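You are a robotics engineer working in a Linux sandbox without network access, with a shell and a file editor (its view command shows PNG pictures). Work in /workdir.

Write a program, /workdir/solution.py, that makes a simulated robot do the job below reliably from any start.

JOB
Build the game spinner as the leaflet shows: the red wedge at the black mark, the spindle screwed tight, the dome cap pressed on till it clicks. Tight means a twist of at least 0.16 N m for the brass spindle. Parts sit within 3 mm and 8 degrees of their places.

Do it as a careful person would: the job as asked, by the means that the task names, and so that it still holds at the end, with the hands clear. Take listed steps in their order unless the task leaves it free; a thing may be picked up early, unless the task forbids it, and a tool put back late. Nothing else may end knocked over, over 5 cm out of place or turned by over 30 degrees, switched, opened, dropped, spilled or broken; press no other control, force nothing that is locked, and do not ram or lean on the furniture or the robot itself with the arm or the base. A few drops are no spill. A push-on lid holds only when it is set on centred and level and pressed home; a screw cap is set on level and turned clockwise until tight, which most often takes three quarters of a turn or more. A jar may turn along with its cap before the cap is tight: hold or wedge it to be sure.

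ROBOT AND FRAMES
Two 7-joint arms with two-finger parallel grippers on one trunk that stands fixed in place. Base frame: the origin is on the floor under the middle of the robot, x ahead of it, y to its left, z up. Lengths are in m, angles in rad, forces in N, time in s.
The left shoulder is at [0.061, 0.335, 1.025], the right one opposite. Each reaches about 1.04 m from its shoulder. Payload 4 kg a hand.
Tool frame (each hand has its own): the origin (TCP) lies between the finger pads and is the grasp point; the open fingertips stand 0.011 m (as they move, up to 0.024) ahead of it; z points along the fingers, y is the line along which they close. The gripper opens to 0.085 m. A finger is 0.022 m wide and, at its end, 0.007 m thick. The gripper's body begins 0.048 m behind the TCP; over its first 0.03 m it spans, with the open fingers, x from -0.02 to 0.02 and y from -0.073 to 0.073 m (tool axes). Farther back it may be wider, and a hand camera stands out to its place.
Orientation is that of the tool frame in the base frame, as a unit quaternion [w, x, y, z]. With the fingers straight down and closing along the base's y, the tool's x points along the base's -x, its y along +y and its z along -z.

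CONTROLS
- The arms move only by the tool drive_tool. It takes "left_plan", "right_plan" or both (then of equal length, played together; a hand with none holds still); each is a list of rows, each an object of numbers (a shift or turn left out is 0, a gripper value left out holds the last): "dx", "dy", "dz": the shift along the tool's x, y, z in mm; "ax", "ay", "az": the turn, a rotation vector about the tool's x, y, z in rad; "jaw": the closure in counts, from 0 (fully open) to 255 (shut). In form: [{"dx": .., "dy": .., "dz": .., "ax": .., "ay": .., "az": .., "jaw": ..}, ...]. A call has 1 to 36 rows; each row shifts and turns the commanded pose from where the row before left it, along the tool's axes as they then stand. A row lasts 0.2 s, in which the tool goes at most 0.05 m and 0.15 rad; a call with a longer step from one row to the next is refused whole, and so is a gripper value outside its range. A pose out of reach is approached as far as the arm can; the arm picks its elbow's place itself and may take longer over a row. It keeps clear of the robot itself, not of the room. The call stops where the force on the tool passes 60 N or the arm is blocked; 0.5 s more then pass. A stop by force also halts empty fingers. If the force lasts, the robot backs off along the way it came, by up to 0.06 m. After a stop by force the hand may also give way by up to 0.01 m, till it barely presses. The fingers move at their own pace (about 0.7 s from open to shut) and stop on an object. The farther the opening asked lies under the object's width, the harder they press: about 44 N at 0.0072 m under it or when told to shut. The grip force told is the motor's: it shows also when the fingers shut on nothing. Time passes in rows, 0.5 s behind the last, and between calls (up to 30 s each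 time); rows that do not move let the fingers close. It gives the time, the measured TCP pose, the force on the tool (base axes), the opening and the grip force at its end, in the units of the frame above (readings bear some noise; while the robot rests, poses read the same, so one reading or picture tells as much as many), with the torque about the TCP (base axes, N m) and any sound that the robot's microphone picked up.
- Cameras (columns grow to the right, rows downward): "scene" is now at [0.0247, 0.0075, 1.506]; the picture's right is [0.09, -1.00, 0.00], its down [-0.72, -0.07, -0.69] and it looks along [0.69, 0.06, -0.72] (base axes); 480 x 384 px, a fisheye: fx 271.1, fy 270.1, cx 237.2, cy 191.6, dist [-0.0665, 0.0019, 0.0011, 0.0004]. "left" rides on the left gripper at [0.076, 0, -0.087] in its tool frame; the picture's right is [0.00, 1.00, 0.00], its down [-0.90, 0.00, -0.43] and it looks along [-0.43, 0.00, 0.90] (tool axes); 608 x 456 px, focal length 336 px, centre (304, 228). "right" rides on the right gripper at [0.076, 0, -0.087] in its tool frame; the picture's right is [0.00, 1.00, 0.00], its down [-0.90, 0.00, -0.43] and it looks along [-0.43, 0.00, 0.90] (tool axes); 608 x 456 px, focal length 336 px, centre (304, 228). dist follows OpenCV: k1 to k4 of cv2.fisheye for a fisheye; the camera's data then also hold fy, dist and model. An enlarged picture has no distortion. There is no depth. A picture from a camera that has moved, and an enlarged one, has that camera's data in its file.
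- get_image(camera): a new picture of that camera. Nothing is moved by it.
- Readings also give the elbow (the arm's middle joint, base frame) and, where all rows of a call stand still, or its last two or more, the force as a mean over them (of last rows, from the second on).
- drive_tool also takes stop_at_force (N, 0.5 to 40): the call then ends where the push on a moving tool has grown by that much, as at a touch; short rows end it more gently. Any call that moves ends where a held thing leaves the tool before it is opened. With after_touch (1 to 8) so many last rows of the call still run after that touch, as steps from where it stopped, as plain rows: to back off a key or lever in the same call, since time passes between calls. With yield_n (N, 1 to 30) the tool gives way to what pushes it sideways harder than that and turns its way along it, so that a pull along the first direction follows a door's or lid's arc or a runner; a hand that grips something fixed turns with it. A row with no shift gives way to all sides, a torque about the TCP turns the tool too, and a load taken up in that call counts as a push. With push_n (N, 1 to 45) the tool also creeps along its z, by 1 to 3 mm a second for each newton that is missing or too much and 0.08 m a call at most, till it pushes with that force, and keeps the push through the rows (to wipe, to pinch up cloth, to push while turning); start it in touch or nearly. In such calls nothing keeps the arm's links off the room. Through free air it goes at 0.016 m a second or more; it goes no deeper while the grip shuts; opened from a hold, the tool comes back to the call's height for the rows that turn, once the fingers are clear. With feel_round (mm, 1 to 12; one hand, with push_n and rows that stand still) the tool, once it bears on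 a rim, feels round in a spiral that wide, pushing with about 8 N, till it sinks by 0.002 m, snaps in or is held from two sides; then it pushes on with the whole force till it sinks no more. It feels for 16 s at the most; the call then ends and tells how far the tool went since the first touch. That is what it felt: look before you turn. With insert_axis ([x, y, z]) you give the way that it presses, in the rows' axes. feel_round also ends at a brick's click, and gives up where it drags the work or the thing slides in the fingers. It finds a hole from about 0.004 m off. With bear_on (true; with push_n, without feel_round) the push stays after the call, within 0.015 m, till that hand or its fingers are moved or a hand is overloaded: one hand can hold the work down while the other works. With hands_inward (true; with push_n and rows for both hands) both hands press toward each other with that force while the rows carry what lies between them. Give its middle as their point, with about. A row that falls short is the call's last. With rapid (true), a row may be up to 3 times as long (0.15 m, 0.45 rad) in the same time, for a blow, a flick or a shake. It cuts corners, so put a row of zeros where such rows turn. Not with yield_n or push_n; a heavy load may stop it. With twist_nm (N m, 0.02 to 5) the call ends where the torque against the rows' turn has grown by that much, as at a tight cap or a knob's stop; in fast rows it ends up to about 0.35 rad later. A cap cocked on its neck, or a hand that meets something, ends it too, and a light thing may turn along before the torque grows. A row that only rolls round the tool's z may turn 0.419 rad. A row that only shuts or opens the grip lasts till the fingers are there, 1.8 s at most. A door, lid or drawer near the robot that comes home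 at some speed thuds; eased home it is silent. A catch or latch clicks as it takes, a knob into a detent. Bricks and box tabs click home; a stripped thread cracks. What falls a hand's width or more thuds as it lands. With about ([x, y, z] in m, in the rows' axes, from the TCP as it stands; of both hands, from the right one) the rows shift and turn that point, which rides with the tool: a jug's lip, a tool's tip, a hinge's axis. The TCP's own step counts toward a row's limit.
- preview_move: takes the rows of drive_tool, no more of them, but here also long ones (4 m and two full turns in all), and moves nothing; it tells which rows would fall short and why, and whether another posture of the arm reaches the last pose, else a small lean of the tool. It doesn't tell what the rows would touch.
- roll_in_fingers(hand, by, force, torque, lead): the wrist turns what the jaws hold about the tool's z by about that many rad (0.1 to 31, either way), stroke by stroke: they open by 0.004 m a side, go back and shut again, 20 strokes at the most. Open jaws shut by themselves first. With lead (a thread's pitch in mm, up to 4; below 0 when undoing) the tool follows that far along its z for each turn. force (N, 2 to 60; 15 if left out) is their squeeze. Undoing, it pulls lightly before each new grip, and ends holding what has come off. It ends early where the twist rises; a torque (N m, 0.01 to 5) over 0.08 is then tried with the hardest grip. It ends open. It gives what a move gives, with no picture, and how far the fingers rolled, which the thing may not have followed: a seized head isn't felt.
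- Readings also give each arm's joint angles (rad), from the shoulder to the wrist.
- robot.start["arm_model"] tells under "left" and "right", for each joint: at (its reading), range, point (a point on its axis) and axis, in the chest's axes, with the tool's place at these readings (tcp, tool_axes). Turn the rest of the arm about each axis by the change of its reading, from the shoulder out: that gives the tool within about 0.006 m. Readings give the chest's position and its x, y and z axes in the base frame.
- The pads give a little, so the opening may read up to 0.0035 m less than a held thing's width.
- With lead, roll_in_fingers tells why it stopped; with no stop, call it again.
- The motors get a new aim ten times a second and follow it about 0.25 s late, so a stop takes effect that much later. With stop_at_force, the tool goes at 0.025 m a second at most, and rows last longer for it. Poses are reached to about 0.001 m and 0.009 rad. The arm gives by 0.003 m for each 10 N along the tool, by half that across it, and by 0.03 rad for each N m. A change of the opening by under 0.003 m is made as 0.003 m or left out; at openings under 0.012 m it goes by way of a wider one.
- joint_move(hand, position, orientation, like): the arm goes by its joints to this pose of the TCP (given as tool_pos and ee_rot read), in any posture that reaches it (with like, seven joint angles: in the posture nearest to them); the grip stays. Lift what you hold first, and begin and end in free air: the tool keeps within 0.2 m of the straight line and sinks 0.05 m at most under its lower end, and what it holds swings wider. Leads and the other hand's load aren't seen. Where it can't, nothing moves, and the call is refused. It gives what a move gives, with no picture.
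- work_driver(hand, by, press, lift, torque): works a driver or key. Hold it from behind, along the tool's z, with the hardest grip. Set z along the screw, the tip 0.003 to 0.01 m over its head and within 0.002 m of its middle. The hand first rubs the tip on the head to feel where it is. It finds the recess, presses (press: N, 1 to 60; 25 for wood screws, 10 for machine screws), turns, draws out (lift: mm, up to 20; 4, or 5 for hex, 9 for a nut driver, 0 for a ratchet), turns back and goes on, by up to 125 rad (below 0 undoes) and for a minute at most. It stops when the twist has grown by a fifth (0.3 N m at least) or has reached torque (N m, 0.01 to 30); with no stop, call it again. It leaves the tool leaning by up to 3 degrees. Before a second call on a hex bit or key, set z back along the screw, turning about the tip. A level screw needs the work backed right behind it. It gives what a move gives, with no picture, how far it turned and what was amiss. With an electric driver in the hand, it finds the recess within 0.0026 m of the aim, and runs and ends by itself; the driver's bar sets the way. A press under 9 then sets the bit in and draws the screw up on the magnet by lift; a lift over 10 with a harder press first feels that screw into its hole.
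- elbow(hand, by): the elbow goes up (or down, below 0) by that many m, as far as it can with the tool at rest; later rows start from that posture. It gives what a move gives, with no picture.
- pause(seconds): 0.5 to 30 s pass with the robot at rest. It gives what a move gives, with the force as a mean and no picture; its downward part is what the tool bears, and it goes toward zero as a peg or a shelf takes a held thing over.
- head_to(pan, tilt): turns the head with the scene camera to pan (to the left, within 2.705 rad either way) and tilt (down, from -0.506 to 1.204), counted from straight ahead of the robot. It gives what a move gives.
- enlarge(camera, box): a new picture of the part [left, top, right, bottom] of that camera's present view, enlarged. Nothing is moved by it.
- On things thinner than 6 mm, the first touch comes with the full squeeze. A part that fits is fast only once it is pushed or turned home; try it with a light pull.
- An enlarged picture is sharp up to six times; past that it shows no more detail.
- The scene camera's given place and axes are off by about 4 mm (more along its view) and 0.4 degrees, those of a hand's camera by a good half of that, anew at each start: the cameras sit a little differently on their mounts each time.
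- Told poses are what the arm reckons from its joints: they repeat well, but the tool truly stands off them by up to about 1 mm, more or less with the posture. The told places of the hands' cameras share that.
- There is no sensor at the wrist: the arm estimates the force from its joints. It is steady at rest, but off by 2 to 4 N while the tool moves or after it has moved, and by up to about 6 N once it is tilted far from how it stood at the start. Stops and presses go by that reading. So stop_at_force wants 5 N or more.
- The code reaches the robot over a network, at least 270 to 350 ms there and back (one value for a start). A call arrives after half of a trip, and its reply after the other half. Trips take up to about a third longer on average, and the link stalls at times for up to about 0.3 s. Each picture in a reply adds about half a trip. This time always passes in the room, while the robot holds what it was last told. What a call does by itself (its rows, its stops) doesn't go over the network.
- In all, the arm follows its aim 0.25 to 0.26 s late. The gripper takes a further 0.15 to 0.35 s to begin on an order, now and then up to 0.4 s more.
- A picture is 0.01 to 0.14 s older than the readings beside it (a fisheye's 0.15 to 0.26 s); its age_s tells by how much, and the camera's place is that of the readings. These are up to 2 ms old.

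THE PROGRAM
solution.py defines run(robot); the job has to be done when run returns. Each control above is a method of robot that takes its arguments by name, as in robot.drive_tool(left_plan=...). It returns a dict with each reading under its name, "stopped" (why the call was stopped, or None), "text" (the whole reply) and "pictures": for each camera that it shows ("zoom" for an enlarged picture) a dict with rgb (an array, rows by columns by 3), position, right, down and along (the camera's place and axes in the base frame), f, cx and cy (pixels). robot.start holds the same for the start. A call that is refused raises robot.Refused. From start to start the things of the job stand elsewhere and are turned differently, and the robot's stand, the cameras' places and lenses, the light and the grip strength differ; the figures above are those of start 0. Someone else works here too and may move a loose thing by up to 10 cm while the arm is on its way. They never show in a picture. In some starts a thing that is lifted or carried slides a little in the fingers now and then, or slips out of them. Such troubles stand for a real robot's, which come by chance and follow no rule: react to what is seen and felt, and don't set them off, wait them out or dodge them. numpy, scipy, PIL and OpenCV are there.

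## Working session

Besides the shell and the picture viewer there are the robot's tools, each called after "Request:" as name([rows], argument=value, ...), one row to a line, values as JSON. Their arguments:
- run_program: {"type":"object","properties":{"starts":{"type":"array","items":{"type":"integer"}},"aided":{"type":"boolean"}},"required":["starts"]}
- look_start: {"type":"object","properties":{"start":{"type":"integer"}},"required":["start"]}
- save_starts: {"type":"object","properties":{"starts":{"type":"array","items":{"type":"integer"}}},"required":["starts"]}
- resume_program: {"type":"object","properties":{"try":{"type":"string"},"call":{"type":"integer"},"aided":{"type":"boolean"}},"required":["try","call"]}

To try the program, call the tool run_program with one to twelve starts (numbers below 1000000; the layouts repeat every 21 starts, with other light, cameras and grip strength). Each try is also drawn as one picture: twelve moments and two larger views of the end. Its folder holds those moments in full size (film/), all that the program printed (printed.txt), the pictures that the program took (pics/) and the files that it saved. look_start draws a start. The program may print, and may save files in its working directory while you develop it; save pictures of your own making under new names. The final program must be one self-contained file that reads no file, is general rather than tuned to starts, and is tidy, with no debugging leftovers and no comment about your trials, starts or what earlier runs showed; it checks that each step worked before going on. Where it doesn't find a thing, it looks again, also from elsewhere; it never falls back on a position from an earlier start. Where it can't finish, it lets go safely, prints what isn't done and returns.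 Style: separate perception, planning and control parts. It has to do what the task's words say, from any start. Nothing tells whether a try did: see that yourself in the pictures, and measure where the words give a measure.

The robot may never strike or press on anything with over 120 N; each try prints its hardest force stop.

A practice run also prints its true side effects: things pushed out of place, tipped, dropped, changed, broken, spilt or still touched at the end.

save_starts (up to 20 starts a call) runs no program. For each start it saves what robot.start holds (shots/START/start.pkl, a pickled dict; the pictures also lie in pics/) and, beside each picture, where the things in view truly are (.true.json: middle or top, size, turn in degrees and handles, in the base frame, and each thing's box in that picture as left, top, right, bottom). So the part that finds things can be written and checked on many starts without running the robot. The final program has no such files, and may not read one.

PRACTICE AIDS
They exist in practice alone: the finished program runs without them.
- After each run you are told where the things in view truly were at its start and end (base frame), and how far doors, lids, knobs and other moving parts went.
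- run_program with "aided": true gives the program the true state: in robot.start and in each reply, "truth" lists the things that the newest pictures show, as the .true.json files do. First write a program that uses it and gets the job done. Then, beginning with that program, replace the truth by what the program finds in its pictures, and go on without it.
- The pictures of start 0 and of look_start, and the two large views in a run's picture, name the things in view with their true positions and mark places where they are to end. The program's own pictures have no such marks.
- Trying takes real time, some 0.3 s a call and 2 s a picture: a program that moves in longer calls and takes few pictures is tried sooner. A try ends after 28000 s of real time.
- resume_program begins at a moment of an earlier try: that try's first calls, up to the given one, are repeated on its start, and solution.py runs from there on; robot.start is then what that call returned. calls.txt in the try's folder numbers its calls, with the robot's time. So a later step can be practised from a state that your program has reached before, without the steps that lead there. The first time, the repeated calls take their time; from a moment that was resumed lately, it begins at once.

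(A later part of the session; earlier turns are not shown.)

```bash
cd /workdir/dev/src; cat a_head.py b_shapes.py c_parts.py k_kin.py
```

```text
from contextlib import suppress
from dataclasses import dataclass
from functools import lru_cache

import cv2
import numpy as np
from scipy.spatial.transform import Rotation

MM = 1e-3
X, Y, Z = np.eye(3)


# --------------------------------------------------------------------------------------
# Geometry
# --------------------------------------------------------------------------------------

def unit(v):
    v = np.asarray(v, float)
    return v / np.maximum(np.linalg.norm(v, axis=-1, keepdims=True), 1e-12)


def flat(v):
    return np.array([v[0], v[1], 0.0])


def heading(angle):
    return np.array([np.cos(angle), np.sin(angle), 0.0])


def azimuth(v):
    return float(np.arctan2(v[1], v[0]))


def wrap(angle):
    return (angle + np.pi) % (2 * np.pi) - np.pi


def between(a, b):
    return float(np.arccos(np.clip(unit(a) @ unit(b), -1, 1)))


def turn(vector):
    return cv2.Rodrigues(np.asarray(vector, float))[0]


def turn_vector(matrix):
    return Rotation.from_matrix(matrix).as_rotvec()


def swing(a, b):
    """The shortest turn that takes direction a to direction b."""
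    axis = np.cross(a, b)
    if np.linalg.norm(axis) < 1e-9:
        axis = np.cross(a, X if abs(unit(a)[0]) < 0.9 else Y)
    return turn(unit(axis) * between(a, b))


class Pose:
    """A rigid placement: p is the origin, the columns of R are the axes."""

    def __init__(self, p=(0, 0, 0), R=np.eye(3)):
        self.p, self.R = np.array(p, float), np.array(R, float)

    def __matmul__(self, other):
        return Pose(self.p + self.R @ other.p, self.R @ other.R)

    def __call__(self, points):
        return np.asarray(points, float) @ self.R.T + self.p

    def inverse(self):
        return Pose(-self.R.T @ self.p, self.R.T)

    def shifted(self, by):
        return Pose(self.p + by, self.R)

    def turned(self, matrix, about):
        return Pose(about + matrix @ (self.p - about), matrix @ self.R)

    x = property(lambda self: self.R[:, 0])
    y = property(lambda self: self.R[:, 1])
    z = property(lambda self: self.R[:, 2])
    yaw = property(lambda self: azimuth(self.x))
    tilt = property(lambda self: between(self.z, Z))


# --------------------------------------------------------------------------------------
# Shapes: convex solids, given in mm, and the edges that a camera sees of them
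# --------------------------------------------------------------------------------------

def circle(radius, z=0.0, centre=(0, 0), count=36):
    angles = np.arange(count) * 2 * np.pi / count
    return np.column_stack([centre[0] + radius * np.cos(angles), centre[1] + radius * np.sin(angles),
                            np.full(count, z)])


def level(outline, z):
    return np.column_stack([outline, np.full(len(outline), z)])


def edge_pieces(starts, ends, first, second, sharp, spacing):
    """Rows of middle, extent, the two adjoining face normals and a flag for a visible crease."""
    counts = np.maximum(1, np.round(np.linalg.norm(ends - starts, axis=1) / spacing)).astype(int)
    index = np.repeat(np.arange(len(starts)), counts)
    number = np.concatenate([np.arange(n) + 0.5 for n in counts])[:, None]
    extent = ((ends - starts) / counts[:, None])[index]
    return np.column_stack([starts[index] + number * extent, extent, first[index], second[index],
                            np.broadcast_to(sharp, len(starts))[index]])


def marking(path, normal=Z, spacing=2.0, closed=True):
    """A line that is seen from the side of `normal`: the mouth of a hole, a printed outline."""
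    path = np.array([*path, path[0]] if closed else path, float)
    normals = np.tile(normal, (len(path) - 1, 1))
    return edge_pieces(path[:-1], path[1:], normals, normals, True, spacing)


class Solid:
    """A convex solid through anticlockwise outlines at rising heights."""

    def __init__(self, outlines, spacing=2.0, creased=True):
        rings = np.array(outlines, float)
        onward = np.roll(rings, -1, 1)
        sides = unit(np.cross(onward[1:] - rings[:-1], rings[1:] - onward[:-1]))
        count = rings.shape[1]
        stack = np.concatenate([np.tile(-Z, (1, count, 1)), sides, np.tile(Z, (1, count, 1))])
        rims = rings, onward, stack[:-1], stack[1:]
        risers = rings[:-1], rings[1:], np.roll(sides, 1, 1), sides
        starts, ends, first, second = (np.concatenate([a.reshape(-1, 3), b.reshape(-1, 3)])
                                       for a, b in zip(rims, risers))
        sharp = creased & ((first * second).sum(1) < 0.75)
        self.edges = edge_pieces(starts, ends, first, second, sharp, spacing)
        self.corners = rings.reshape(-1, 3) * MM
        self.normals = np.concatenate([sides.reshape(-1, 3), [-Z, Z]])
        self.offsets = (self.corners @ self.normals.T).max(0)

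    def hides(self, points, eye, swell):
        """Which points have this solid, swollen by `swell`, between themselves and the eye."""
        depth = self.offsets + swell - points @ self.normals.T
        rate = (eye - points) @ self.normals.T
        crossing = depth / np.where(np.abs(rate) < 1e-12, 1e-12, rate)
        enter = np.where(rate < 0, crossing, 0).max(1)
        leave = np.where(rate >= 0, crossing, 1).min(1)
        return enter < leave

    def clearance(self, points):
        return (points @ self.normals.T - self.offsets).max(1)


def lathe(profile, centre=(0, 0), count=36, **options):
    return Solid([circle(radius, z, centre, count) for radius, z in profile], **options)


def prism(outline, bottom, top, **options):
    return Solid([level(outline, bottom), level(outline, top)], **options)


def rectangle(xs, ys):
    (x0, x1), (y0, y1) = sorted(xs), sorted(ys)
    return [(x0, y0), (x1, y0), (x1, y1), (x0, y1)]


def block(xs, ys, zs, **options):
    return prism(rectangle(xs, ys), *zs, **options)


class Shape:
    """A rigid thing. The first `outlined` solids and the markings give the edges to look for."""

    def __init__(self, solids, markings=(), outlined=None):
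        self.solids = solids
        edges = np.concatenate([solid.edges for solid in solids[:outlined]] + list(markings))
        self.points, self.extents = edges[:, :3] * MM, edges[:, 3:6] * MM
        self.first, self.second, self.sharp = edges[:, 6:9], edges[:, 9:12], edges[:, 12] > 0
        self.corners = np.concatenate([solid.corners for solid in solids])
        self.low, self.high = self.corners.min(0), self.corners.max(0)
        self.middle = (self.low + self.high) / 2
        self.radius = np.linalg.norm(self.corners - self.middle, axis=1).max()
        body = solids[0].corners
        self.body = 0.75 * body + 0.25 * body.mean(0)

    def hides(self, points, eye, swell):
        return np.any([solid.hides(points, eye, swell) for solid in self.solids], axis=0)

    def clearance(self, points, most):
        """How far the nearest of the points stays off the shape, up to `most`."""
        near = points[np.all((points > self.low - most) & (points < self.high + most), axis=1)]
        return min([most] + [solid.clearance(near).min() for solid in self.solids if len(near)])

    def seen_edges(self, eye):
        """Indices of the contours and creases that are seen from `eye`."""
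        sight = eye - self.points
        first, second = (self.first * sight).sum(1) > 0, (self.second * sight).sum(1) > 0
        index = np.flatnonzero((first ^ second) | (self.sharp & first & second))
        return index[~self.hides(self.points[index], eye, -0.12 * MM)]


# --------------------------------------------------------------------------------------
# The kit and its leaflet. The base's frame lies in the wheel's middle, on the pockets'
# floor, with x pointing away from the black mark.
# --------------------------------------------------------------------------------------

POCKET_FLOOR, BOARD_TOP, TABLE_TOP = -1 * MM, -23 * MM, -34 * MM
HUB_TOP, STUD_TOP, PIN_TOP = 7 * MM, 21 * MM, 75 * MM
THREAD_LEAD, TIGHTENING_TORQUE = 1.3, 0.27
MARK = np.array([[-125.0, 13.2, 0.5], [-125.0, -13.2, 0.5], [-106.1, 0.0, 0.5]])

BASE = Shape([lathe([(20, 0), (20, 5.5), (18.5, 7)], count=48, spacing=3),
              block((-130, 110), (-110, 110), (-23, 0)),
              lathe([(103, 0), (103, 5)], count=24), lathe([(4, 7), (4, 21)], count=12)],
             [marking(circle(95.8, 5.2, count=180), spacing=4),
              marking(circle(103.1, 5.2, count=180), spacing=4), marking(MARK)], outlined=1)
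BOARD = Shape([block((-165, 135), (-315, 315), (-34, -23), spacing=4)])
TABLE = Shape([block((-900, 900), (-900, 900), (-200, -34), spacing=900)])
LEAFLET_ROOM = Shape([Solid([level(rectangle((153, 500), (-260, 260)), -34),
                             level(rectangle((300, 500), (-260, 260)), 280)], spacing=20)])


def wedge_shape():
    arc = np.linspace(-1, 1, 9) * np.arcsin(34.75 / 95.2)
    outline = np.concatenate([[(20.6, 6.6), (20.6, -6.6)], 95.2 * np.column_stack([np.cos(arc), np.sin(arc)])])
    return Shape([prism(outline, 0.5, 7.4), lathe([(6.4, 7.4), (6.4, 24)], (64, 0), 24, creased=False),
                  lathe([(7.2, 24), (5, 27)], (64, 0), 24)])


def ring_shape(radius, height):
    return Shape([lathe([(radius, 0), (radius, height)])],
                 [marking(circle(4.5, height)), marking(circle(4.5, 0), -Z)])


def arrow_shape():
    return Shape([block((-62.7, 56.3), (-5.9, 5.9), (0.2, 4.7), creased=False), lathe([(13, 0), (13, 13)]),
                  prism([(56.3, -14.7), (81.9, 0), (56.3, 14.7)], 0.2, 4.7, creased=False),
                  prism([(-81.9, 14.7), (-81.9, -14.7), (-62.7, -6.1), (-62.7, 6.1)], 0.2, 4.7, creased=False)],
                 [marking(circle(4.5, 13))])


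@dataclass(frozen=True, eq=False)
class Part:
    name: str
    kind: str               # wedge, spindle, ring, arrow or cap
    shape: Shape
    hue: tuple              # lowest and highest, in degrees; None for a colourless part
    shade: tuple            # range of saturation, or of brightness for a colourless part
    grip: tuple             # the cylinder that the jaws take: x, radius, bottom, top (mm)
    seat: Pose              # its place in the base's frame
    entry: float = PIN_TOP  # the height at which it begins to engage
    travel: float = 0.0     # how far it stands above its seat until it is screwed or pressed home

    @property
    def is_round(self):
        return self.kind not in ("wedge", "arrow")

    @property
    def grip_point(self):
        x, _, bottom, top = self.grip
        return np.array([x, 0, (bottom + top) / 2]) * MM

    @property
    def gape(self):
        """The opening with which the jaws come and go."""
        return self.width + 12 * MM

    @property
    def width(self):
        return 2 * self.grip[1] * MM


def seat(height, degrees=0):
    return Pose(height * MM * Z, turn(np.radians(degrees) * Z))


WEDGE = wedge_shape()
WEDGES = [Part(f"{colour} wedge", "wedge", WEDGE, hue, (saturation, 1), (64, 7, 10, 26), seat(-1, degrees), HUB_TOP)
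          for colour, hue, saturation, degrees in (
              ("purple", (245, 295), 0.25, 45), ("yellow", (40, 65), 0.52, 90),
              ("teal", (163, 195), 0.3, 135), ("red", (-18, 10), 0.4, 180),
              ("orange", (11, 32), 0.52, -135), ("blue", (197, 240), 0.28, -90),
              ("pink", (300, 340), 0.25, -45), ("green", (105, 160), 0.28, 0))]
SPINDLE = Part("spindle", "spindle",
               Shape([lathe([(13.3, 0), (13.3, 22.5), (11.8, 24)]), lathe([(4, 24), (4, 66.8), (2.8, 68)], count=24)],
                     [marking(circle(4.2, 0), -Z)]),
               (25, 58), (0.5, 1), (0, 13.3, 2, 22.5), seat(7), STUD_TOP, 8 * MM)
BUSH = Part("bush", "ring", ring_shape(12, 10), None, (0.45, 3), (0, 12, 0, 10), seat(31))
ARROW = Part("arrow", "arrow", arrow_shape(), None, (0, 0.42), (0, 13, 0, 13), seat(41, -90))
COLLAR = Part("collar", "ring", ring_shape(10.5, 9), None, (0.12, 0.88), (0, 10.5, 0, 9), seat(54))
CAP = Part("dome cap", "cap", Shape([lathe([(11, 0), (11, 15), (7, 20)])], [marking(circle(4.2, 0), -Z)]),
           (-18, 10), (0.4, 1), (0, 11, 0, 15), seat(66), travel=1.5 * MM)
LEAFLET_ORDER = [SPINDLE, *WEDGES, BUSH, ARROW, COLLAR, CAP]


# --------------------------------------------------------------------------------------
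# The robot's build
# --------------------------------------------------------------------------------------

SHOULDER = np.array([0.061, 0.335, 1.025])
UPPER_ARM, FOREARM, HAND = 0.4208, 0.3143, 0.3095
FINGERS_DOWN = np.diag([-1.0, 1.0, -1.0])
FULL_OPENING = 0.0853
CAMERA_PITCH = np.arctan2(0.4303, 0.9027)
CAMERA_MOUNT = Pose([0.0758, 0, -0.0865], turn(-CAMERA_PITCH * Y) @ turn(np.pi / 2 * Z))


def tool_axes(yaw, lean=0.0):
    """Fingers down, then leaning by `lean` towards the heading `yaw`; the camera trails."""
    return turn(yaw * Z) @ turn(-lean * Y) @ FINGERS_DOWN


def fingertip_reach(opening):
    """How far the fingertips stand ahead of the TCP."""
    return np.sqrt(0.0571 ** 2 - (opening / 2 - 0.0053) ** 2) - 0.0328


OPEN_FINGERTIPS = Shape([block((-20, 20), (-73, 73), (-78, -48))], [
    marking(np.array(line) * [1, side, 1], X, 1.0, closed=False) for side in (1, -1) for line in (
        [(8.66, 44.2, 10.6), (8.66, 49.5, 10.6)], [(6, 42.84, 10.6), (-6, 42.84, 10.6)],
        [(-11, 42.84, 4), (-11, 42.84, -22)])], outlined=0)


@lru_cache(maxsize=None)
def hand_shape(opening_mm):
    """The gripper in the tool's frame: two pads, their links, the body and the camera."""
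    half, tip = opening_mm / 2, fingertip_reach(opening_mm * MM) / MM
    pads = [block((-11, 11), (side * half, side * (half + 6.8)), (tip - 37.5, tip), spacing=3) for side in (1, -1)]
    links = [Solid([level(rectangle((-x, x), (side * inner, side * outer)), z) for x, inner, outer, z in (
        (19.5, min(half, 22), max(half + 40, 62), -52), (14, half + 2, half + 26, tip - 37.5),
        (8, half + 6, half + 11, tip - 14))], spacing=5) for side in (1, -1)]
    body = [block((-20, 20), (-73, 73), (-78, -48), spacing=8), lathe([(48, -330), (48, -135), (39, -78)], count=12, spacing=15),
            block((30, 96), (-24, 24), (-125, -93), spacing=8), block((30, 82), (-46, 46), (-175, -135), spacing=10)]
    return Shape(pads + links + body)


def arm_posture(tool):
    """Shoulder-to-wrist distance and the three wrist angles of the left arm, elbow up."""
    to_wrist = tool.p - HAND * tool.z - SHOULDER
    stretch = np.linalg.norm(to_wrist)
    across = unit(np.cross(Z, to_wrist))
    cosine = (FOREARM ** 2 + stretch ** 2 - UPPER_ARM ** 2) / (2 * FOREARM * stretch)
    forearm = turn(across * np.arccos(np.clip(cosine, -1, 1))) @ unit(to_wrist)
    hinge = unit(np.cross(forearm, tool.z))
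    twist = np.arctan2(np.cross(across, hinge) @ forearm, across @ hinge)
    roll = np.arctan2(np.cross(hinge, -tool.y) @ tool.z, hinge @ -tool.y)
    return stretch, twist, between(forearm, tool.z), roll


def ease_of_reach(tool):
    """Above zero where the arm holds this pose; 1 where it is well away from every limit."""
    stretch, twist, bend, roll = arm_posture(tool)
    return min((0.722 - stretch) / 0.02, (stretch - 0.262) / 0.03, (1.9 - abs(twist)) / 0.6,
               (1.98 - bend) / 0.15, (bend - 0.2) / 0.2, (2.98 - abs(roll)) / 0.25, 1.0)


def sweep(start, end, step, start_roll=None):
    """Poses along the straight way, turning the way round that the wrist's roll allows."""
    tilts = [turn_vector(swing(-Z, pose.z)) for pose in (start, end)]
    yaws = [azimuth(-turn(-tilt) @ pose.x) for tilt, pose in zip(tilts, (start, end))]
    spin = wrap(yaws[1] - yaws[0])

    def at(share):
        tilt = turn(tilts[0] + share * (tilts[1] - tilts[0]))
        return Pose(start.p + share * (end.p - start.p), tilt @ tool_axes(yaws[0] + share * spin))

    if start_roll is not None:
        roll = np.unwrap([start_roll] + [arm_posture(at(share))[3] for share in np.linspace(0, 1, 13)])[-1]
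        if abs(roll) > np.pi + 0.05:
            spin += 2 * np.pi * np.sign(roll)
    angle = np.hypot(spin, np.linalg.norm(tilts[1] - tilts[0]))
    count = int(np.ceil(max(np.linalg.norm(end.p - start.p) / step, angle / 0.13, 1)))
    return [at(share) for share in np.arange(1, count + 1) / count]
```

```bash
cd /workdir/dev/src; cat d_fit.py
```

```text
# --------------------------------------------------------------------------------------
# Perception: pictures, and the fitting of shapes to their edges
# --------------------------------------------------------------------------------------

class View:
    """One picture of the hand camera, with the tool's pose and opening at that moment."""

    def __init__(self, picture, opening, mount=CAMERA_MOUNT, balance=np.ones(3)):
        rgb = np.asarray(picture["rgb"], np.float32) * np.float32(balance)
        self.tone = cv2.GaussianBlur(rgb, (0, 0), 0.7) / max(np.percentile(rgb[::4, ::4].max(2), 80), 20)
        axes = Rotation.from_matrix(np.column_stack([picture[key] for key in ("right", "down", "along")]))
        self.tool = Pose(picture["position"], axes.as_matrix()) @ CAMERA_MOUNT.inverse()
        self.camera = self.tool @ mount
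        self.focal, self.centre = picture["f"], np.array([picture["cx"], picture["cy"]]) - 0.5
        self.size = np.array(rgb.shape[1::-1])
        self.fingers = hand_shape(round(opening / MM)).solids[:5]
        self.clear = np.ones(rgb.shape[:2], np.float32)
        for solid in self.fingers:
            hull = cv2.convexHull(np.int32(self.project(self.tool(solid.corners)).clip(-1e4, 1e4)))
            cv2.fillConvexPoly(self.clear, hull, 0)

    def project(self, points, camera=None):
        local = (camera or self.camera).inverse()(points)
        return self.centre + self.focal * local[..., :2] / np.maximum(local[..., 2:], 1e-3)

    def cast(self, points, z):
        """Where the rays through these points meet the horizontal plane at height z."""
        rays = unit(points - self.camera.p)
        return self.camera.p + rays * (z - self.camera.p[2]) / np.minimum(rays[..., 2:], -0.05)

    def on_level(self, pixels, z):
        return self.cast(self.camera(np.insert((pixels - self.centre) / self.focal, 2, 1, axis=-1)), z)

    def pixel_size(self, point):
        return max((np.asarray(point) - self.camera.p) @ self.camera.z, 0.05) / self.focal

    def shows(self, points, others=()):
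        """Which points lie in the picture and are hidden neither by the hand nor by `others`."""
        pixels = self.project(points)
        shown = np.all((pixels >= 4) & (pixels <= self.size - 5), axis=-1)
        for solids, place in [(self.fingers, self.tool)] + [(shape.solids, place) for shape, place in others]:
            local, eye = place.inverse()(points), place.inverse()(self.camera.p)
            for solid in solids:
                shown[shown] = ~solid.hides(local[shown], eye, 0.6 * MM)
        return shown

    def sample(self, pixels):
        pixels = np.asarray(pixels, np.float32)
        values = cv2.remap(self.tone, pixels.reshape(len(pixels), -1, 2), None, cv2.INTER_LINEAR,
                           borderMode=cv2.BORDER_REPLICATE)
        return values.reshape(pixels.shape[:-1] + (3,))


def coloured_like(part, tones):
    """Which of these white-balanced tones can belong to the part."""
    hue, saturation, value = np.moveaxis(cv2.cvtColor(tones.reshape(len(tones), -1, 3), cv2.COLOR_RGB2HSV), 2, 0)
    low, high = part.shade
    if part.hue is None:
        like = (low <= value) & (value <= high) & (saturation * value < 0.07 + 0.15 * value)
    else:
        like = ((hue - part.hue[0]) % 360 < part.hue[1] - part.hue[0]) & (saturation > low) & (value > 0.12)
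    return like.reshape(tones.shape[:-1])


class Outline:
    """The edges of a shape that a view should show: place on the shape, pixel, normal, length."""

    def __init__(self, view, shape, pose, others=()):
        index = shape.seen_edges(pose.inverse()(view.camera.p))
        shown = view.shows(pose(shape.points[index]), others) | (shape is OPEN_FINGERTIPS)
        self.share = shown.mean() if len(index) else 0.0
        self.view, self.points = view, shape.points[index[shown]]
        self.pixels = view.project(pose(self.points))
        along = view.project(pose(self.points + 0.1 * shape.extents[index[shown]])) - self.pixels
        self.normals = unit(along)[:, ::-1] * [1, -1]
        self.pixel_size = view.pixel_size(pose(shape.middle))
        self.lengths = 10 * np.linalg.norm(along, axis=1) * self.pixel_size / MM

    def __len__(self):
        return len(self.points)

    def match(self, reach):
        """Looks along each normal, `reach` far, for the likeliest edge in the picture."""
        self.reach = reach = max(reach / self.pixel_size, 2.0)
        step = max(0.5, reach / 24)
        offsets = np.arange(-reach - 2 * step, reach + 2.01 * step, step)
        line = self.pixels[:, None] + offsets[None, :, None] * self.normals[:, None]
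        sideways = 1.5 * (self.normals[:, ::-1] * [1, -1])[:, None]
        left, middle, right = (self.view.sample(line + k * sideways) for k in (-1, 0, 1))
        profile = (left + middle + right) / 3
        slope = np.linalg.norm(profile[:, 2:] - profile[:, :-2], axis=2) / (2 * step)
        askew = np.linalg.norm(right - left, axis=2)[:, 2:-2] / 3
        before, here, after, offsets = slope[:, :-2], slope[:, 1:-1], slope[:, 2:], offsets[2:-2]
        strength = ((here >= before) & (here > after)) * np.maximum(here - askew, 0)
        merit = np.sqrt(np.minimum(strength, 0.15)) * np.exp(-0.5 * (offsets / (0.7 * reach)) ** 2)
        best = np.arange(len(self)), merit.argmax(1)
        curve = np.maximum(2 * here[best] - before[best] - after[best], 1e-6)
        self.offsets = offsets[best[1]] + step * np.clip(0.5 * (after[best] - before[best]) / curve, -0.5, 0.5)
        self.found = self.pixels + self.offsets[:, None] * self.normals
        self.weights = self.lengths * np.clip((strength[best] - 0.006) / 0.03, 0, 1)
        return self

    def misses(self, pose, camera=None):
        """Distances to the matched edges, in units of the expected scatter."""
        gaps = ((self.view.project(pose(self.points), camera) - self.found) * self.normals).sum(1)
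        return gaps / (self.reach / 3)


def solve(residuals, values, weights, rounds=4):
    """Robust Gauss-Newton. The values count in units of their prior spread around zero."""
    identity = np.eye(len(values))
    for _ in range(rounds):
        now = residuals(values)
        slopes = np.column_stack([(residuals(values + step) - now) / 1e-4 for step in 1e-4 * identity])
        trust = 0.1 * weights / (1 + now ** 2) ** 2
        values = values - np.linalg.solve(slopes.T @ (trust[:, None] * slopes) + identity,
                                          slopes.T @ (trust * now) + values)
    return values


def refine(views, shape, start, spread, others=(), reaches=(3, 1.5, 0.8, 0.4), axes=np.eye(3)):
    """Fits a pose near `start`. `spread` is what shift (mm) and turn (rad) along `axes` to expect."""
    spread = np.array(spread) * [MM, MM, MM, 1, 1, 1]
    pivot = start(shape.middle)

    def placed(values):
        shift, twist = (values * spread).reshape(2, 3) @ axes.T
        return start.turned(turn(twist), pivot).shifted(shift)

    values = np.zeros(6)
    for reach in reaches:
        outlines = [Outline(view, shape, placed(values), others) for view in views]
        outlines = [outline.match(reach * MM) for outline in outlines if len(outline) > 5]
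        if outlines:
            values = solve(lambda v: np.concatenate([outline.misses(placed(v)) for outline in outlines]),
                           values, np.concatenate([outline.weights for outline in outlines]))
    return placed(values)


def edge_support(view, shape, pose, others=(), least_share=0.3):
    """The share of the shape's visible edges that the picture bears out."""
    outline = Outline(view, shape, pose, others)
    if len(outline) < 8 or outline.share < least_share:
        return 0.0
    outline.match(0.6 * MM)
    close = np.abs(outline.offsets) < max(0.35 * MM / outline.pixel_size, 0.9)
    return float(outline.weights @ close / outline.lengths.sum())


def support(view, part, pose, others=()):
    """How well edges and colour together bear out that the part is at this pose (0 to 1)."""
    body = pose(part.shape.body)
    body = body[view.shows(body, others)]
    if len(body) < 3:
        return 0.0
    colour = coloured_like(part, view.sample(view.project(body))).mean()
    return edge_support(view, part.shape, pose, others) * min(1.0, colour / 0.6)
```

```bash
cd /workdir/dev/src; cat e_find.py
```

```text
# --------------------------------------------------------------------------------------
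# Perception: what is known of the table, and the search for the base and the parts
# --------------------------------------------------------------------------------------

BORNE_OUT = 0.5     # the least support at which a fit is believed


class Scene:
    """The base, the board under it, the parts fitted so far and the loose ones as last seen."""

    def __init__(self, base):
        self.base = self.board = base
        self.loose, self.fitted = {}, []

    def seat(self, part):
        return self.base @ part.seat

    def things(self, but=None):
        places = {**self.loose, **{part: self.seat(part) for part in self.fitted}}
        return [(part.shape, pose) for part, pose in places.items() if part is not but]

    @staticmethod
    def over(shape, pose, point):
        local = pose.inverse()(point)
        return bool(np.all(((shape.low < local) & (local < shape.high))[:2]))

    def ground(self, point):
        for shape, pose, top in ((BASE, self.base, POCKET_FLOOR), (BOARD, self.board, BOARD_TOP)):
            if self.over(shape, pose, point):
                return pose.p[2] + top
        return self.board.p[2] + TABLE_TOP

    def resting(self, part, axes, point):
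        """The part, turned as `axes` say, with its middle over `point` and its lowest corner on the ground."""
        lowest = (part.shape.corners @ axes[2]).min()
        return Pose(flat(point - axes @ part.shape.middle) + (self.ground(point) - lowest) * Z, axes)

    def in_work_area(self, points):
        x, y, _ = self.board.inverse()(points).T
        return (-0.56 < x) & (x < BOARD.high[0] + 0.06) & (np.abs(y) < BOARD.high[1] + 0.12)


def chart(view, centre, count, cell, part=None):
    """The picture redrawn on the level through `centre`: its edge directions, and the part's colour."""
    steps = np.arange(-count, count + 1) * cell
    pixels = np.float32(view.project(centre + steps[None, :, None] * X + steps[:, None, None] * Y))
    smooth = cv2.GaussianBlur(view.tone, (0, 0), max(0.3, 0.4 * cell / view.pixel_size(centre)))
    tones = cv2.remap(smooth, pixels, None, cv2.INTER_LINEAR, borderMode=cv2.BORDER_REPLICATE)
    clear = cv2.remap(view.clear, pixels, None, cv2.INTER_LINEAR)
    gx, gy = (cv2.Sobel(tones, -1, *order, scale=1 / 8) for order in ((1, 0), (0, 1)))
    xx, xy, yy = (gx * gx).sum(2), (gx * gy).sum(2), (gy * gy).sum(2)
    edges = np.dstack([yy - xx, -2 * xy]) * (clear / (xx + yy + 0.018 ** 2))[..., None]
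    return cv2.GaussianBlur(edges, (0, 0), 1.0), clear * (coloured_like(part, tones) if part else 1)


def search(view, shape, poses, reach, part=None):
    """Slides each of the poses up to `reach` over the level. Gives (merit, pose), the best first."""
    centre = np.mean([pose(shape.middle) for pose in poses], axis=0)
    cell = np.clip(max(0.8 * view.pixel_size(centre), shape.radius / 40), 0.4 * MM, 2 * MM)
    span, slide = int(1.25 * shape.radius / cell) + 2, int(reach / cell)
    edges, colour = chart(view, centre, span + slide, cell, part)

    def response(layer, points, values):
        columns, rows, _ = np.clip(np.round((points - centre) / cell).astype(int) + span, 0, 2 * span).T
        template = np.zeros((2 * span + 1, 2 * span + 1) + layer.shape[2:], np.float32)
        np.add.at(template, (rows, columns), values)
        return cv2.matchTemplate(layer, template, cv2.TM_CCORR)

    hits = []
    for pose in poses:
        index = shape.seen_edges(pose.inverse()(view.camera.p))
        points, ahead = (view.cast(pose(shape.points[index] + k * shape.extents[index]), centre[2]) for k in (0, 1))
        along = (ahead - points) @ [1, 1j, 0]
        doubled = along ** 2 / (np.abs(along) + 1e-9) / np.abs(along).sum()
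        merit = response(edges, points, np.column_stack([doubled.real, doubled.imag]))
        if part:
            merit *= np.minimum(response(colour, view.cast(pose(shape.body), centre[2]), 1 / len(shape.body)), 0.7) / 0.7
        row, column = np.unravel_index(merit.argmax(), merit.shape)
        hits.append((merit.max(), pose.shifted([(column - slide) * cell, (row - slide) * cell, 0])))
    return sorted(hits, key=lambda hit: -hit[0])


@lru_cache(maxsize=None)
def ways_to_lie(kind):
    """Orientations in which a part of this kind can come to rest."""
    if kind in ("wedge", "arrow"):
        return [turn(yaw * Z) for yaw in np.radians(np.arange(0, 360, 6))]
    tilts, step = {"ring": ((22, 45, 68, 90), 24), "cap": ((25, 50, 75, 90, 115, 145, 180), 26),
                   "spindle": ((70, 90, 105), 9)}[kind]
    return [np.eye(3)] + [turn(yaw * Z) @ turn(tilt * Y) for tilt in np.radians(tilts) for yaw in np.linspace(
        0, 2 * np.pi, max(1, round(360 * np.sin(tilt) / step)), endpoint=False)]


def search_part(view, scene, part, point, reach):
    return search(view, part.shape, [scene.resting(part, axes, point) for axes in ways_to_lie(part.kind)], reach, part)


def sightings(view, scene, part, near, on_base, tile=0.08):
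    """Points in a wide picture at which the part may lie: plain ones at once, then the faint ones."""
    like = cv2.erode(np.uint8(coloured_like(part, view.tone) * view.clear), np.ones((3, 3)))
    points = view.on_level(2.0 * np.argwhere(like[::2, ::2])[:, ::-1], scene.board.p[2] + BOARD_TOP)
    tiles, counts = np.unique(np.round(points[scene.in_work_area(points)] / tile), axis=0, return_counts=True)
    others, faint = scene.things(part), []
    for centre in sorted(tile * tiles[counts > 2], key=lambda centre: np.linalg.norm(flat(centre - near))):
        merit, pose = search_part(view, scene, part, centre, 0.55 * tile)[0]
        point = pose(part.shape.middle)
        if (scene.in_work_area(point) and view.shows(pose(part.shape.body), others).mean() > 0.3
                and (on_base or not scene.over(BASE, scene.base, point))):
            if merit > 0.45:
                yield point
            elif merit > 0.17:
                faint.append((merit, point))
    yield from (point for _, point in sorted(faint, key=lambda hit: -hit[0])[:3])


def fit_loose(views, scene, part, start):
    """Fits a pose near `start`; a part that stands flat on the ground is taken to do so exactly."""
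    others = scene.things(part) + [(BASE, scene.base)]

    def rated(pose):
        return min(support(view, part, pose, others) for view in views), pose

    best = rated(refine(views, part.shape, start, (3, 3, 5, 0.2, 0.2, 0.1), others))
    pose = best[1]
    if pose.tilt < 0.2 or (part.kind == "ring" and pose.tilt > np.pi - 0.2):
        point = views[-1].cast(pose(part.shape.middle), scene.ground(pose(part.shape.middle)) + part.shape.middle[2])
        level_pose = scene.resting(part, turn(pose.yaw * Z), point)
        merit, level_pose = rated(refine(views, part.shape, level_pose, (2, 2, 0.5, 0, 0, 0.05), others, (1.5, 0.8, 0.4)))
        if merit > best[0] - 0.06:
            return merit, level_pose
    return best


def recognise(view, scene, part, point, reach):
    """The best borne-out pose of the part within `reach` of the line of sight to `point`: (merit, pose)."""
    for _ in range(2):
        point = view.cast(point, scene.ground(point) + 8 * MM)
    hits = search_part(view, scene, part, point, reach)
    fits = [fit_loose([view], scene, part, pose) for merit, pose in hits[:4] if merit > max(0.15, 0.8 * hits[0][0])]
    return max(fits, key=lambda fit: fit[0] + 0.05 * (fit[1].tilt < 1e-3), default=(0.0, None))


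def fit_pair(first, second, scene, part, pose):
    """Fits two views together, from the likeliest depths along the first one's line of sight."""
    sight = unit(pose(part.shape.middle) - first.camera.p)
    others = scene.things(part) + [(BASE, scene.base)]
    starts = [pose.shifted(depth * sight) for depth in np.arange(-20, 21, 4) * MM]
    starts = [refine([second], part.shape, start, (1, 1, 1, 0, 0, 0), others, (1.5, 0.6)) for start in starts]
    starts = sorted(starts, key=lambda start: -support(second, part, start, others))[:2]
    starts.append(recognise(second, scene, part, pose(part.shape.middle), 0.015)[1] or pose)
    return max((fit_loose([first, second], scene, part, start) for start in starts), key=lambda fit: fit[0])


def fit_seated(view, scene, part, seat_pose):
    """Fits the part at or near its seat: (merit, pose)."""
    others = scene.things(part) + [(BASE, scene.base)]
    spread = (0.4, 0.4, 3, 0.02, 0.02, 0) if part.is_round else (1, 1, 2, 0.04, 0.04, 0.05)
    pose = refine([view], part.shape, seat_pose, spread, others)
    return support(view, part, pose, others), pose


def sits(part, pose, seat_pose):
    """Whether the pose is well within what the job allows around the seat."""
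    miss = pose(part.shape.middle) - seat_pose(part.shape.middle)
    tilt = min(pose.tilt, np.pi - pose.tilt) if part.kind == "ring" else pose.tilt
    return np.linalg.norm(miss) < 1.8 * MM and tilt < 0.05 and (part.is_round or between(pose.x, seat_pose.x) < 0.07)


def fit_again(view, scene, part, pose):
    """The part's pose in a fresh picture, if it is still about where it was; else None."""
    others = scene.things(part) + [(BASE, scene.base)]
    pose = refine([view], part.shape, pose, (3, 3, 0.3, 0.005, 0.005, 0 if part.is_round and pose.tilt < 0.1 else 0.04), others)
    return pose if support(view, part, pose, others) > BORNE_OUT else None


def fit_held(view, part, held):
    """The part's pose in the tool's frame, which may have changed from `held`; None if it is not seen."""
    def rated(start):
        spread = 2, 0.4, 1, 0.01, 0.06, 0 if part.is_round else 0.06
        pose = refine([view], part.shape, view.tool @ start, spread, axes=view.tool.R)
        return edge_support(view, part.shape, pose), view.tool.inverse() @ pose

    fits = [rated(held)]
    if fits[0][0] < 0.7:
        pivot = held(part.grip_point)
        twists = [0 * Y, 0.25 * Y, -0.25 * Y, 0.5 * Y, -0.5 * Y] + ([] if part.is_round else [0.2 * held.z, -0.2 * held.z])
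        starts = [held.turned(turn(twist), pivot).shifted(shift * MM) for twist in twists
                  for shift in (0 * Z, 4 * Z, 8 * Z, -4 * Z, 4 * X, -4 * X)]
        fits += [(merit - 0.08, pose) for merit, pose in map(rated, starts[1:])]
    merit, pose = max(fits, key=lambda fit: fit[0])
    return pose if merit > 0.4 else None


def fit_base(view, scene, hidden_by=()):
    """The base's pose in a fresh picture, if it is still about where it was; else None."""
    others = scene.things() + list(hidden_by)
    pose = refine([view], BASE, scene.base, (2, 2, 0.2, 0, 0, 0.006), others, (2.5, 1.2, 0.6))
    return pose if edge_support(view, BASE, pose, others, 0.1) > 0.5 else None


def find_wheel(view, heights, near=None):
    """The wheel's middle at the best of these heights, anywhere in the picture or close to `near`."""
    hits = [search(view, BASE, [Pose(view.on_level(view.centre, z) if near is None else view.cast(near, z))],
                   0.4 if near is None else 0.03)[0] for z in heights]
    merit, pose = max(hits, key=lambda hit: hit[0])
    return pose.p if merit > 0.25 else None


def find_mark(view, hub):
    """The base's pose, from the black mark on the white plate; None where the mark is not seen."""
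    probes = np.concatenate([(MARK + MARK.mean(0)) / 2, [(-112, 14, 0), (-112, -14, 0), (-119, 20, 0), (-119, -20, 0)]])
    yaws = np.radians(np.arange(360))
    spots = np.array([Pose(hub, turn(yaw * Z))(probes * MM) for yaw in yaws])
    brightness = view.sample(view.project(spots)).max(2)
    shown = view.shows(spots.reshape(-1, 3)).reshape(len(yaws), -1).all(1)
    contrast = shown * (brightness[:, 3:].min(1) - brightness[:, :3].mean(1))
    if contrast.max() < 0.25:
        return None
    return Pose(hub, turn(np.angle(np.exp(1j * yaws) @ (contrast > 0.8 * contrast.max())) * Z))


def white_balance(view, base):
    """Channel gains that make the base's white plate grey."""
    spots = base(circle(88, count=90) * MM)
    white = np.median(view.sample(view.project(spots[view.shows(spots)])), axis=0)
    return white.mean() / white


def calibrate(views, base):
    """The camera's true mount and the base's pose, from views of the base from several sides."""
    spread = np.array([3 * MM] * 3 + [0.005] * 3 + [10 * MM] * 3 + [0.05])

    def placed(values):
        step = values * spread
        return CAMERA_MOUNT @ Pose(step[:3], turn(step[3:6])), Pose(base.p + step[6:9], turn(step[9] * Z) @ base.R)

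    def residuals(values):
        mount, pose = placed(values)
        return np.concatenate([outline.misses(pose, outline.view.tool @ mount) for outline in wheels]
                              + [outline.misses(Pose(), mount) for outline in fingertips])

    wheels, fingertips, values = [], [], np.zeros(10)
    for view in views:
        hub = find_wheel(view, base.p[2] + np.array([-8, -4, 0, 4, 8]) * MM, base.p)
        if hub is not None:
            seen = refine([view], BASE, Pose(hub, base.R), (3, 3, 3, 0.004, 0.004, 0.03))
            wheels.append(Outline(view, BASE, seen).match(1 * MM))
    for slack in (20, 6, 2):
        values = solve(lambda v: residuals(v) / slack, values, np.concatenate([outline.weights for outline in wheels]))
    for reach in (3, 2, 1.2, 0.8):
        mount, pose = placed(values)
        for view in views:
            view.camera = view.tool @ mount
        wheels = [Outline(view, BASE, pose).match(reach * MM) for view in views]
        fingertips = [Outline(view, OPEN_FINGERTIPS, view.tool).match(reach * MM) for view in views]
        values = solve(residuals, values, np.concatenate([outline.weights for outline in wheels]
                                                         + [8 * outline.weights for outline in fingertips]))
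    return placed(values)
```

```bash
cd /workdir/dev/src; cat f_plan.py m_arm.py
```

```text
# --------------------------------------------------------------------------------------
# Planning: where to look from, how to take a part, where to put it, and the way there
# --------------------------------------------------------------------------------------

YAWS = np.radians(np.arange(0, 360, 15))


def obstacles(scene, but=None):
    """All that the hand has to keep off. A part behind the board shows that the leaflet stands behind it."""
    backs = [(scene.board.inverse() @ pose)(shape.corners)[:, 0].max() for shape, pose in scene.things()]
    leaflet = scene.board @ Pose(np.clip(max(backs, default=0) + 2 * MM - LEAFLET_ROOM.low[0], 0, 0.03) * X)
    return [(TABLE, scene.board), (BOARD, scene.board), (BASE, scene.base), (LEAFLET_ROOM, leaflet)] + scene.things(but)


def keeps_off(shape, pose, things, margin):
    for other, place in things:
        if np.linalg.norm(pose(shape.middle) - place(other.middle)) < shape.radius + other.radius + margin:
            relative = place.inverse() @ pose
            if (other.clearance(relative(shape.points), margin) < margin
                    or shape.clearance(relative.inverse()(other.points), margin) < margin):
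                return False
    return True


def hand(opening):
    return hand_shape(round(opening / MM))


def viewpoint(scene, point, distance, yaw, slant=0.3, away_from=None):
    """A tool pose that has `point` in the clear upper part of the picture, as near as may be to
    looking towards the heading `yaw`, `slant` off straight down."""
    things = obstacles(scene)
    tall = [(shape, pose) for shape, pose in things[2:] if shape.clearance(pose.inverse()([point]), 0.01) >= 0.01]
    options = [(0.2 * abs(turn_by) + abs(lean) + 4 * back, yaw + turn_by, slant + lean, distance + back)
               for turn_by in wrap(YAWS) for lean in np.arange(-0.45, 0.5, 0.15) for back in (0, 0.04, 0.08)]
    for _, yaw, slant, distance in sorted(options):
        axes = tool_axes(yaw, slant - CAMERA_PITCH + 0.17)
        eye = point - distance * (np.sin(slant) * heading(yaw) - np.cos(slant) * Z)
        tool = Pose(eye - axes @ CAMERA_MOUNT.p, axes)
        if ((away_from is None or np.linalg.norm(eye - away_from) > 0.06) and ease_of_reach(tool) > 0.4
                and not any(shape.hides(pose.inverse()([point]), pose.inverse()(eye), 6 * MM)[0] for shape, pose in tall)
                and all(keeps_off(hand(opening), tool, things, 0.02) for opening in (0.02, FULL_OPENING))):
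            return tool
    return None


def route(scene, start, goal, roll, opening, part=None, held=None):
    """Straight up, across at the lowest height that clears everything, and straight down."""
    things = obstacles(scene, part)
    bodies = [(hand(opening), Pose())] + ([(part.shape, held)] if part else [])
    for height in min(start.p[2], goal.p[2]) + np.arange(0, 0.2, 0.012):
        first, last = (pose.shifted(max(0, height - pose.p[2]) * Z) for pose in (start, goal))
        if all(keeps_off(shape, tool @ place, things, 0.012)
               for tool in [first] + sweep(first, last, 0.012, roll) for shape, place in bodies):
            break
    return first, last


@lru_cache(maxsize=None)
def holds(part):
    """Ways for the pads to lie on the part: (cost, lean, the part's pose in the tool's frame)."""
    _, _, bottom, top = part.grip
    tip, result = fingertip_reach(part.width), []
    line = part.grip_point + np.linspace(-0.5, 0.5, 15)[:, None] * (top - bottom) * MM * Z
    for lean in np.radians(np.unique(np.outer([1, -1], [0, 7, 14, 21, 30, 38, 45, 52, 60, 68, 90, 135]))):
        axes = turn(lean * Y) @ FINGERS_DOWN
        for aside in np.array([0, 3, -3, 5.5, -5.5, 8, -8]) * MM:
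            for depth in np.array([10, 8, 6.5, 5, 4, 3, 2, 1, 0]) * MM:
                held = Pose([aside, 0, tip - depth] - axes @ part.grip_point, axes)
                x, _, z = held(line).T
                cover = np.clip(np.minimum(11 * MM - np.abs(x), tip - z) / (2.5 * MM), 0, 1).mean()
                if cover > 0.35:
                    result.append((1 - cover + 30 * abs(aside), lean, held))
    return result


def within_reach(tool, ease):
    return tool.z[2] < -0.3 and ease_of_reach(tool) > ease and ease_of_reach(tool.shifted(0.05 * Z)) > 0


def has_room(part, pose, held, things, margin=1.3 * MM):
    """Whether the hand, shut on the part and open around it, stays off everything else."""
    tool = pose @ held.inverse()
    return (keeps_off(hand(part.width), tool, things, margin)
            and keeps_off(hand(part.gape), tool, things + [(part.shape, pose)], margin))


def spun(part, pose):
    """The poses that differ from this one only by a turn about the part's grip."""
    return [pose.turned(turn(yaw * pose.z), pose(part.grip_point)) for yaw in YAWS]


def nearest_turn(part, pose, like):
    """The pose, for a round part turned about its axis to be most like the other."""
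    return Pose(pose.p, swing(like.z, pose.z) @ like.R) if part.is_round else pose


def centred(part, held):
    """Where the closing pads push the part: its grip midway between them and parallel to them."""
    held = held.turned(swing(held.z, held.z * [1, 0, 1]), held(part.grip_point))
    return held.shifted(-held(part.grip_point)[1] * Y)


def free_spots(scene, part, near):
    """Bare places on the table in front of the board, the nearest first."""
    spots = scene.board([(x, y, TABLE_TOP) for x in (-0.24, -0.3) for y in np.arange(-0.2, 0.26, 0.075)])
    return sorted((spot for spot in spots if all(
        np.linalg.norm(flat(spot - pose(shape.middle))) > shape.radius + part.shape.radius + 0.03
        for shape, pose in scene.things(part))), key=lambda spot: np.linalg.norm(spot - near))[:6]


def find_place(part, held, goals, things, ease):
    """The first of the goals at which the hand can put the part down; round parts may be spun."""
    for goal in goals:
        options = spun(part, goal) if part.is_round else [goal]
        if has_room(part, goal, held, things[:1]) or (part.is_round and goal.tilt > 0.1):
            ranked = sorted(((-ease_of_reach(pose @ held.inverse()), index) for index, pose in enumerate(options)))
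            for pose in (options[index] for _, index in ranked):
                if within_reach(pose @ held.inverse(), ease) and has_room(part, pose, held, things):
                    return pose
    return None


@dataclass
class Transfer:
    source: Pose        # the part where it lies
    held: Pose          # the part in the tool's frame
    goal: Pose          # the part where it is let go
    seating: bool       # whether that is its seat, or only a stop on the table


def plan_transfer(scene, part, pose):
    """Takes the part to its seat if one grip will do; else stands it up, or lays it down where it can be stood up."""
    things = obstacles(scene, part)
    sides = [pose] + ([pose.turned(turn(np.pi * pose.x), pose(part.shape.middle))] if part.kind == "ring" else [])
    spots = free_spots(scene, part, pose.p)
    stages = [(True, 0.95, [scene.seat(part).shifted(part.travel * Z)]),
              (False, 1.25, [scene.resting(part, turn(yaw * Z), spot) for spot in spots
                             for yaw in ([0] if part.is_round else YAWS[::6])])]
    if part.is_round:
        stages.append((False, 2.5, [scene.resting(part, turn(side * X), spot) for spot in spots for side in (np.pi / 2, -np.pi / 2)]))
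    for seating, most_lean, goals in stages:
        options = []
        for source in sides:
            for turned in spun(part, source):
                for cost, lean, held in holds(part):
                    slope = np.arccos(np.clip(-turned.R[2] @ held.R[2], -1, 1))
                    if abs(lean) < most_lean and slope < 1.1:
                        options.append((cost + slope ** 2 + (1.2 * lean ** 2 if most_lean < 1.5 else 0), source, turned, held))
        options.sort(key=lambda option: option[0])
        for ease in (0.5, 0.05):
            reach, places = {}, {}
            for _, source, turned, held in options:
                key = turned, held.R.tobytes()
                if key not in reach:
                    reach[key] = within_reach(turned @ held.inverse(), ease)
                if not reach[key] or places.get(held, True) is None:
                    continue
                if not part.is_round:
                    turned, held = source, held @ turned.inverse() @ source
                if has_room(part, turned, held, things):
                    places[held] = find_place(part, held, goals, things, ease)
                    if places[held]:
                        return Transfer(turned, held, places[held], seating)
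    return None


# --------------------------------------------------------------------------------------
# Control: the arm and its camera
# --------------------------------------------------------------------------------------

class Arm:
    """Turns poses in the base frame into rows, and keeps track of the commanded pose that they add to."""

    def __init__(self, robot, side):
        self.robot, self.side, self.sounds = robot, side, ""
        self.read(robot.start)
        self.aim, self.gape = self.pose, FULL_OPENING

    def read(self, reply):
        w, x, y, z = reply[f"{self.side}_ee_rot"]
        self.pose = Pose(reply[f"{self.side}_tool_pos"], Rotation.from_quat([x, y, z, w]).as_matrix())
        self.opening = reply[f"{self.side}_opening"]
        self.roll = reply[f"{self.side}_joint angles"][6]
        self.sounds += str(reply.get("heard") or "")
        return reply["stopped"]

    def drive(self, poses, **options):
        """Runs through the poses. Gives the reason for a stop, or None."""
        jaw = int(np.clip(round((FULL_OPENING - self.gape) / (0.335 * MM)), 0, 255))
        for first in range(0, len(poses), 36):
            rows = []
            for pose in poses[first:first + 36]:
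                step = self.aim.inverse() @ pose
                shift, twist = np.round(step.p / MM, 1), np.round(turn_vector(step.R), 3)
                rows.append(dict(zip(("dx", "dy", "dz", "ax", "ay", "az"), map(float, [*shift, *twist])), jaw=jaw))
                self.aim = self.aim @ Pose(shift * MM, turn(twist))
            stopped = self.read(self.robot.drive_tool(**{f"{self.side}_plan": rows}, **options))
            self.follow_reading()
            if stopped:
                return stopped
        return None

    def follow_reading(self):
        """Draws the reckoned aim towards the reading: gently while it is within the arm's precision."""
        miss, twist = self.pose.p - self.aim.p, turn_vector(self.pose.R @ self.aim.R.T)
        self.aim = Pose(self.aim.p + miss - 0.85 * np.clip(miss, -0.7 * MM, 0.7 * MM),
                        turn(twist - 0.85 * np.clip(twist, -0.007, 0.007)) @ self.aim.R)

    def move(self, *goals, step=0.04, **options):
        """Straight from goal to goal, with a still row at each."""
        poses, roll = [self.aim], self.roll
        for goal in goals:
            poses += sweep(poses[-1], goal, step, roll) + [goal]
            roll = arm_posture(goal)[3]
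        return self.drive(poses[1:], **options)

    def lower(self, goal, force=6):
        """Creeps to the goal. Gives True if it met something on the way."""
        return bool(self.drive(sweep(self.aim, goal, 2 * MM), stop_at_force=force))

    def rise(self, by):
        return self.move(self.aim.shifted(by * Z), step=0.01)

    def open_to(self, gape):
        self.gape = gape
        return self.drive([self.aim])

    def line_up(self, goal, point):
        """Goes to the goal, then takes up the last half millimetre at `point` (tool frame) by leaning."""
        self.move(goal, step=0.01)
        for _ in range(3):
            miss = flat(goal(point) - self.pose(point))
            if np.linalg.norm(miss) < 0.25 * MM:
                break
            lever = self.pose(point) - self.pose.p
            if np.linalg.norm(miss) > 0.85 * MM or lever[2] > -0.01:
                self.move(self.aim.shifted(miss))
            else:
                self.move(Pose(self.pose.p, turn(np.cross(Z, miss) / lever[2]) @ self.pose.R))

    def push(self, force):
        self.drive([self.aim] * 8, push_n=force)

    def screw(self, torque):
        """Turns what is between the jaws down its thread. Gives True once the twist has reached `torque`."""
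        stopped = self.read(self.robot.roll_in_fingers(hand=self.side, by=12, lead=THREAD_LEAD, torque=torque))
        self.aim, self.gape = self.pose, self.opening
        return "rose to the torque" in (stopped or "")


class Camera:
    def __init__(self, robot, arm):
        self.robot, self.arm = robot, arm
        self.mount, self.balance = CAMERA_MOUNT, np.ones(3)
        self.first = self.view(robot.start["pictures"][arm.side])

    def view(self, picture):
        return View(picture, self.arm.opening, self.mount, self.balance)

    def wide(self):
        return self.view(self.robot.get_image(camera=self.arm.side)["pictures"][self.arm.side])

    def close_up(self, point, radius):
        """An enlarged picture that takes in `radius` around the point."""
        camera, size = self.arm.pose @ self.mount, self.first.size
        depth = max((point - camera.p) @ camera.z, 0.05)
        half = size / 2 * np.clip(2 * self.first.focal * radius / depth / size[1], 1 / 6, 1)
        middle = np.clip(self.first.project(point, camera), half, size - half)
        box = [int(round(value)) for value in (*(middle - half), *(middle + half))]
        return self.view(self.robot.enlarge(camera=self.arm.side, box=box)["pictures"]["zoom"])
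```

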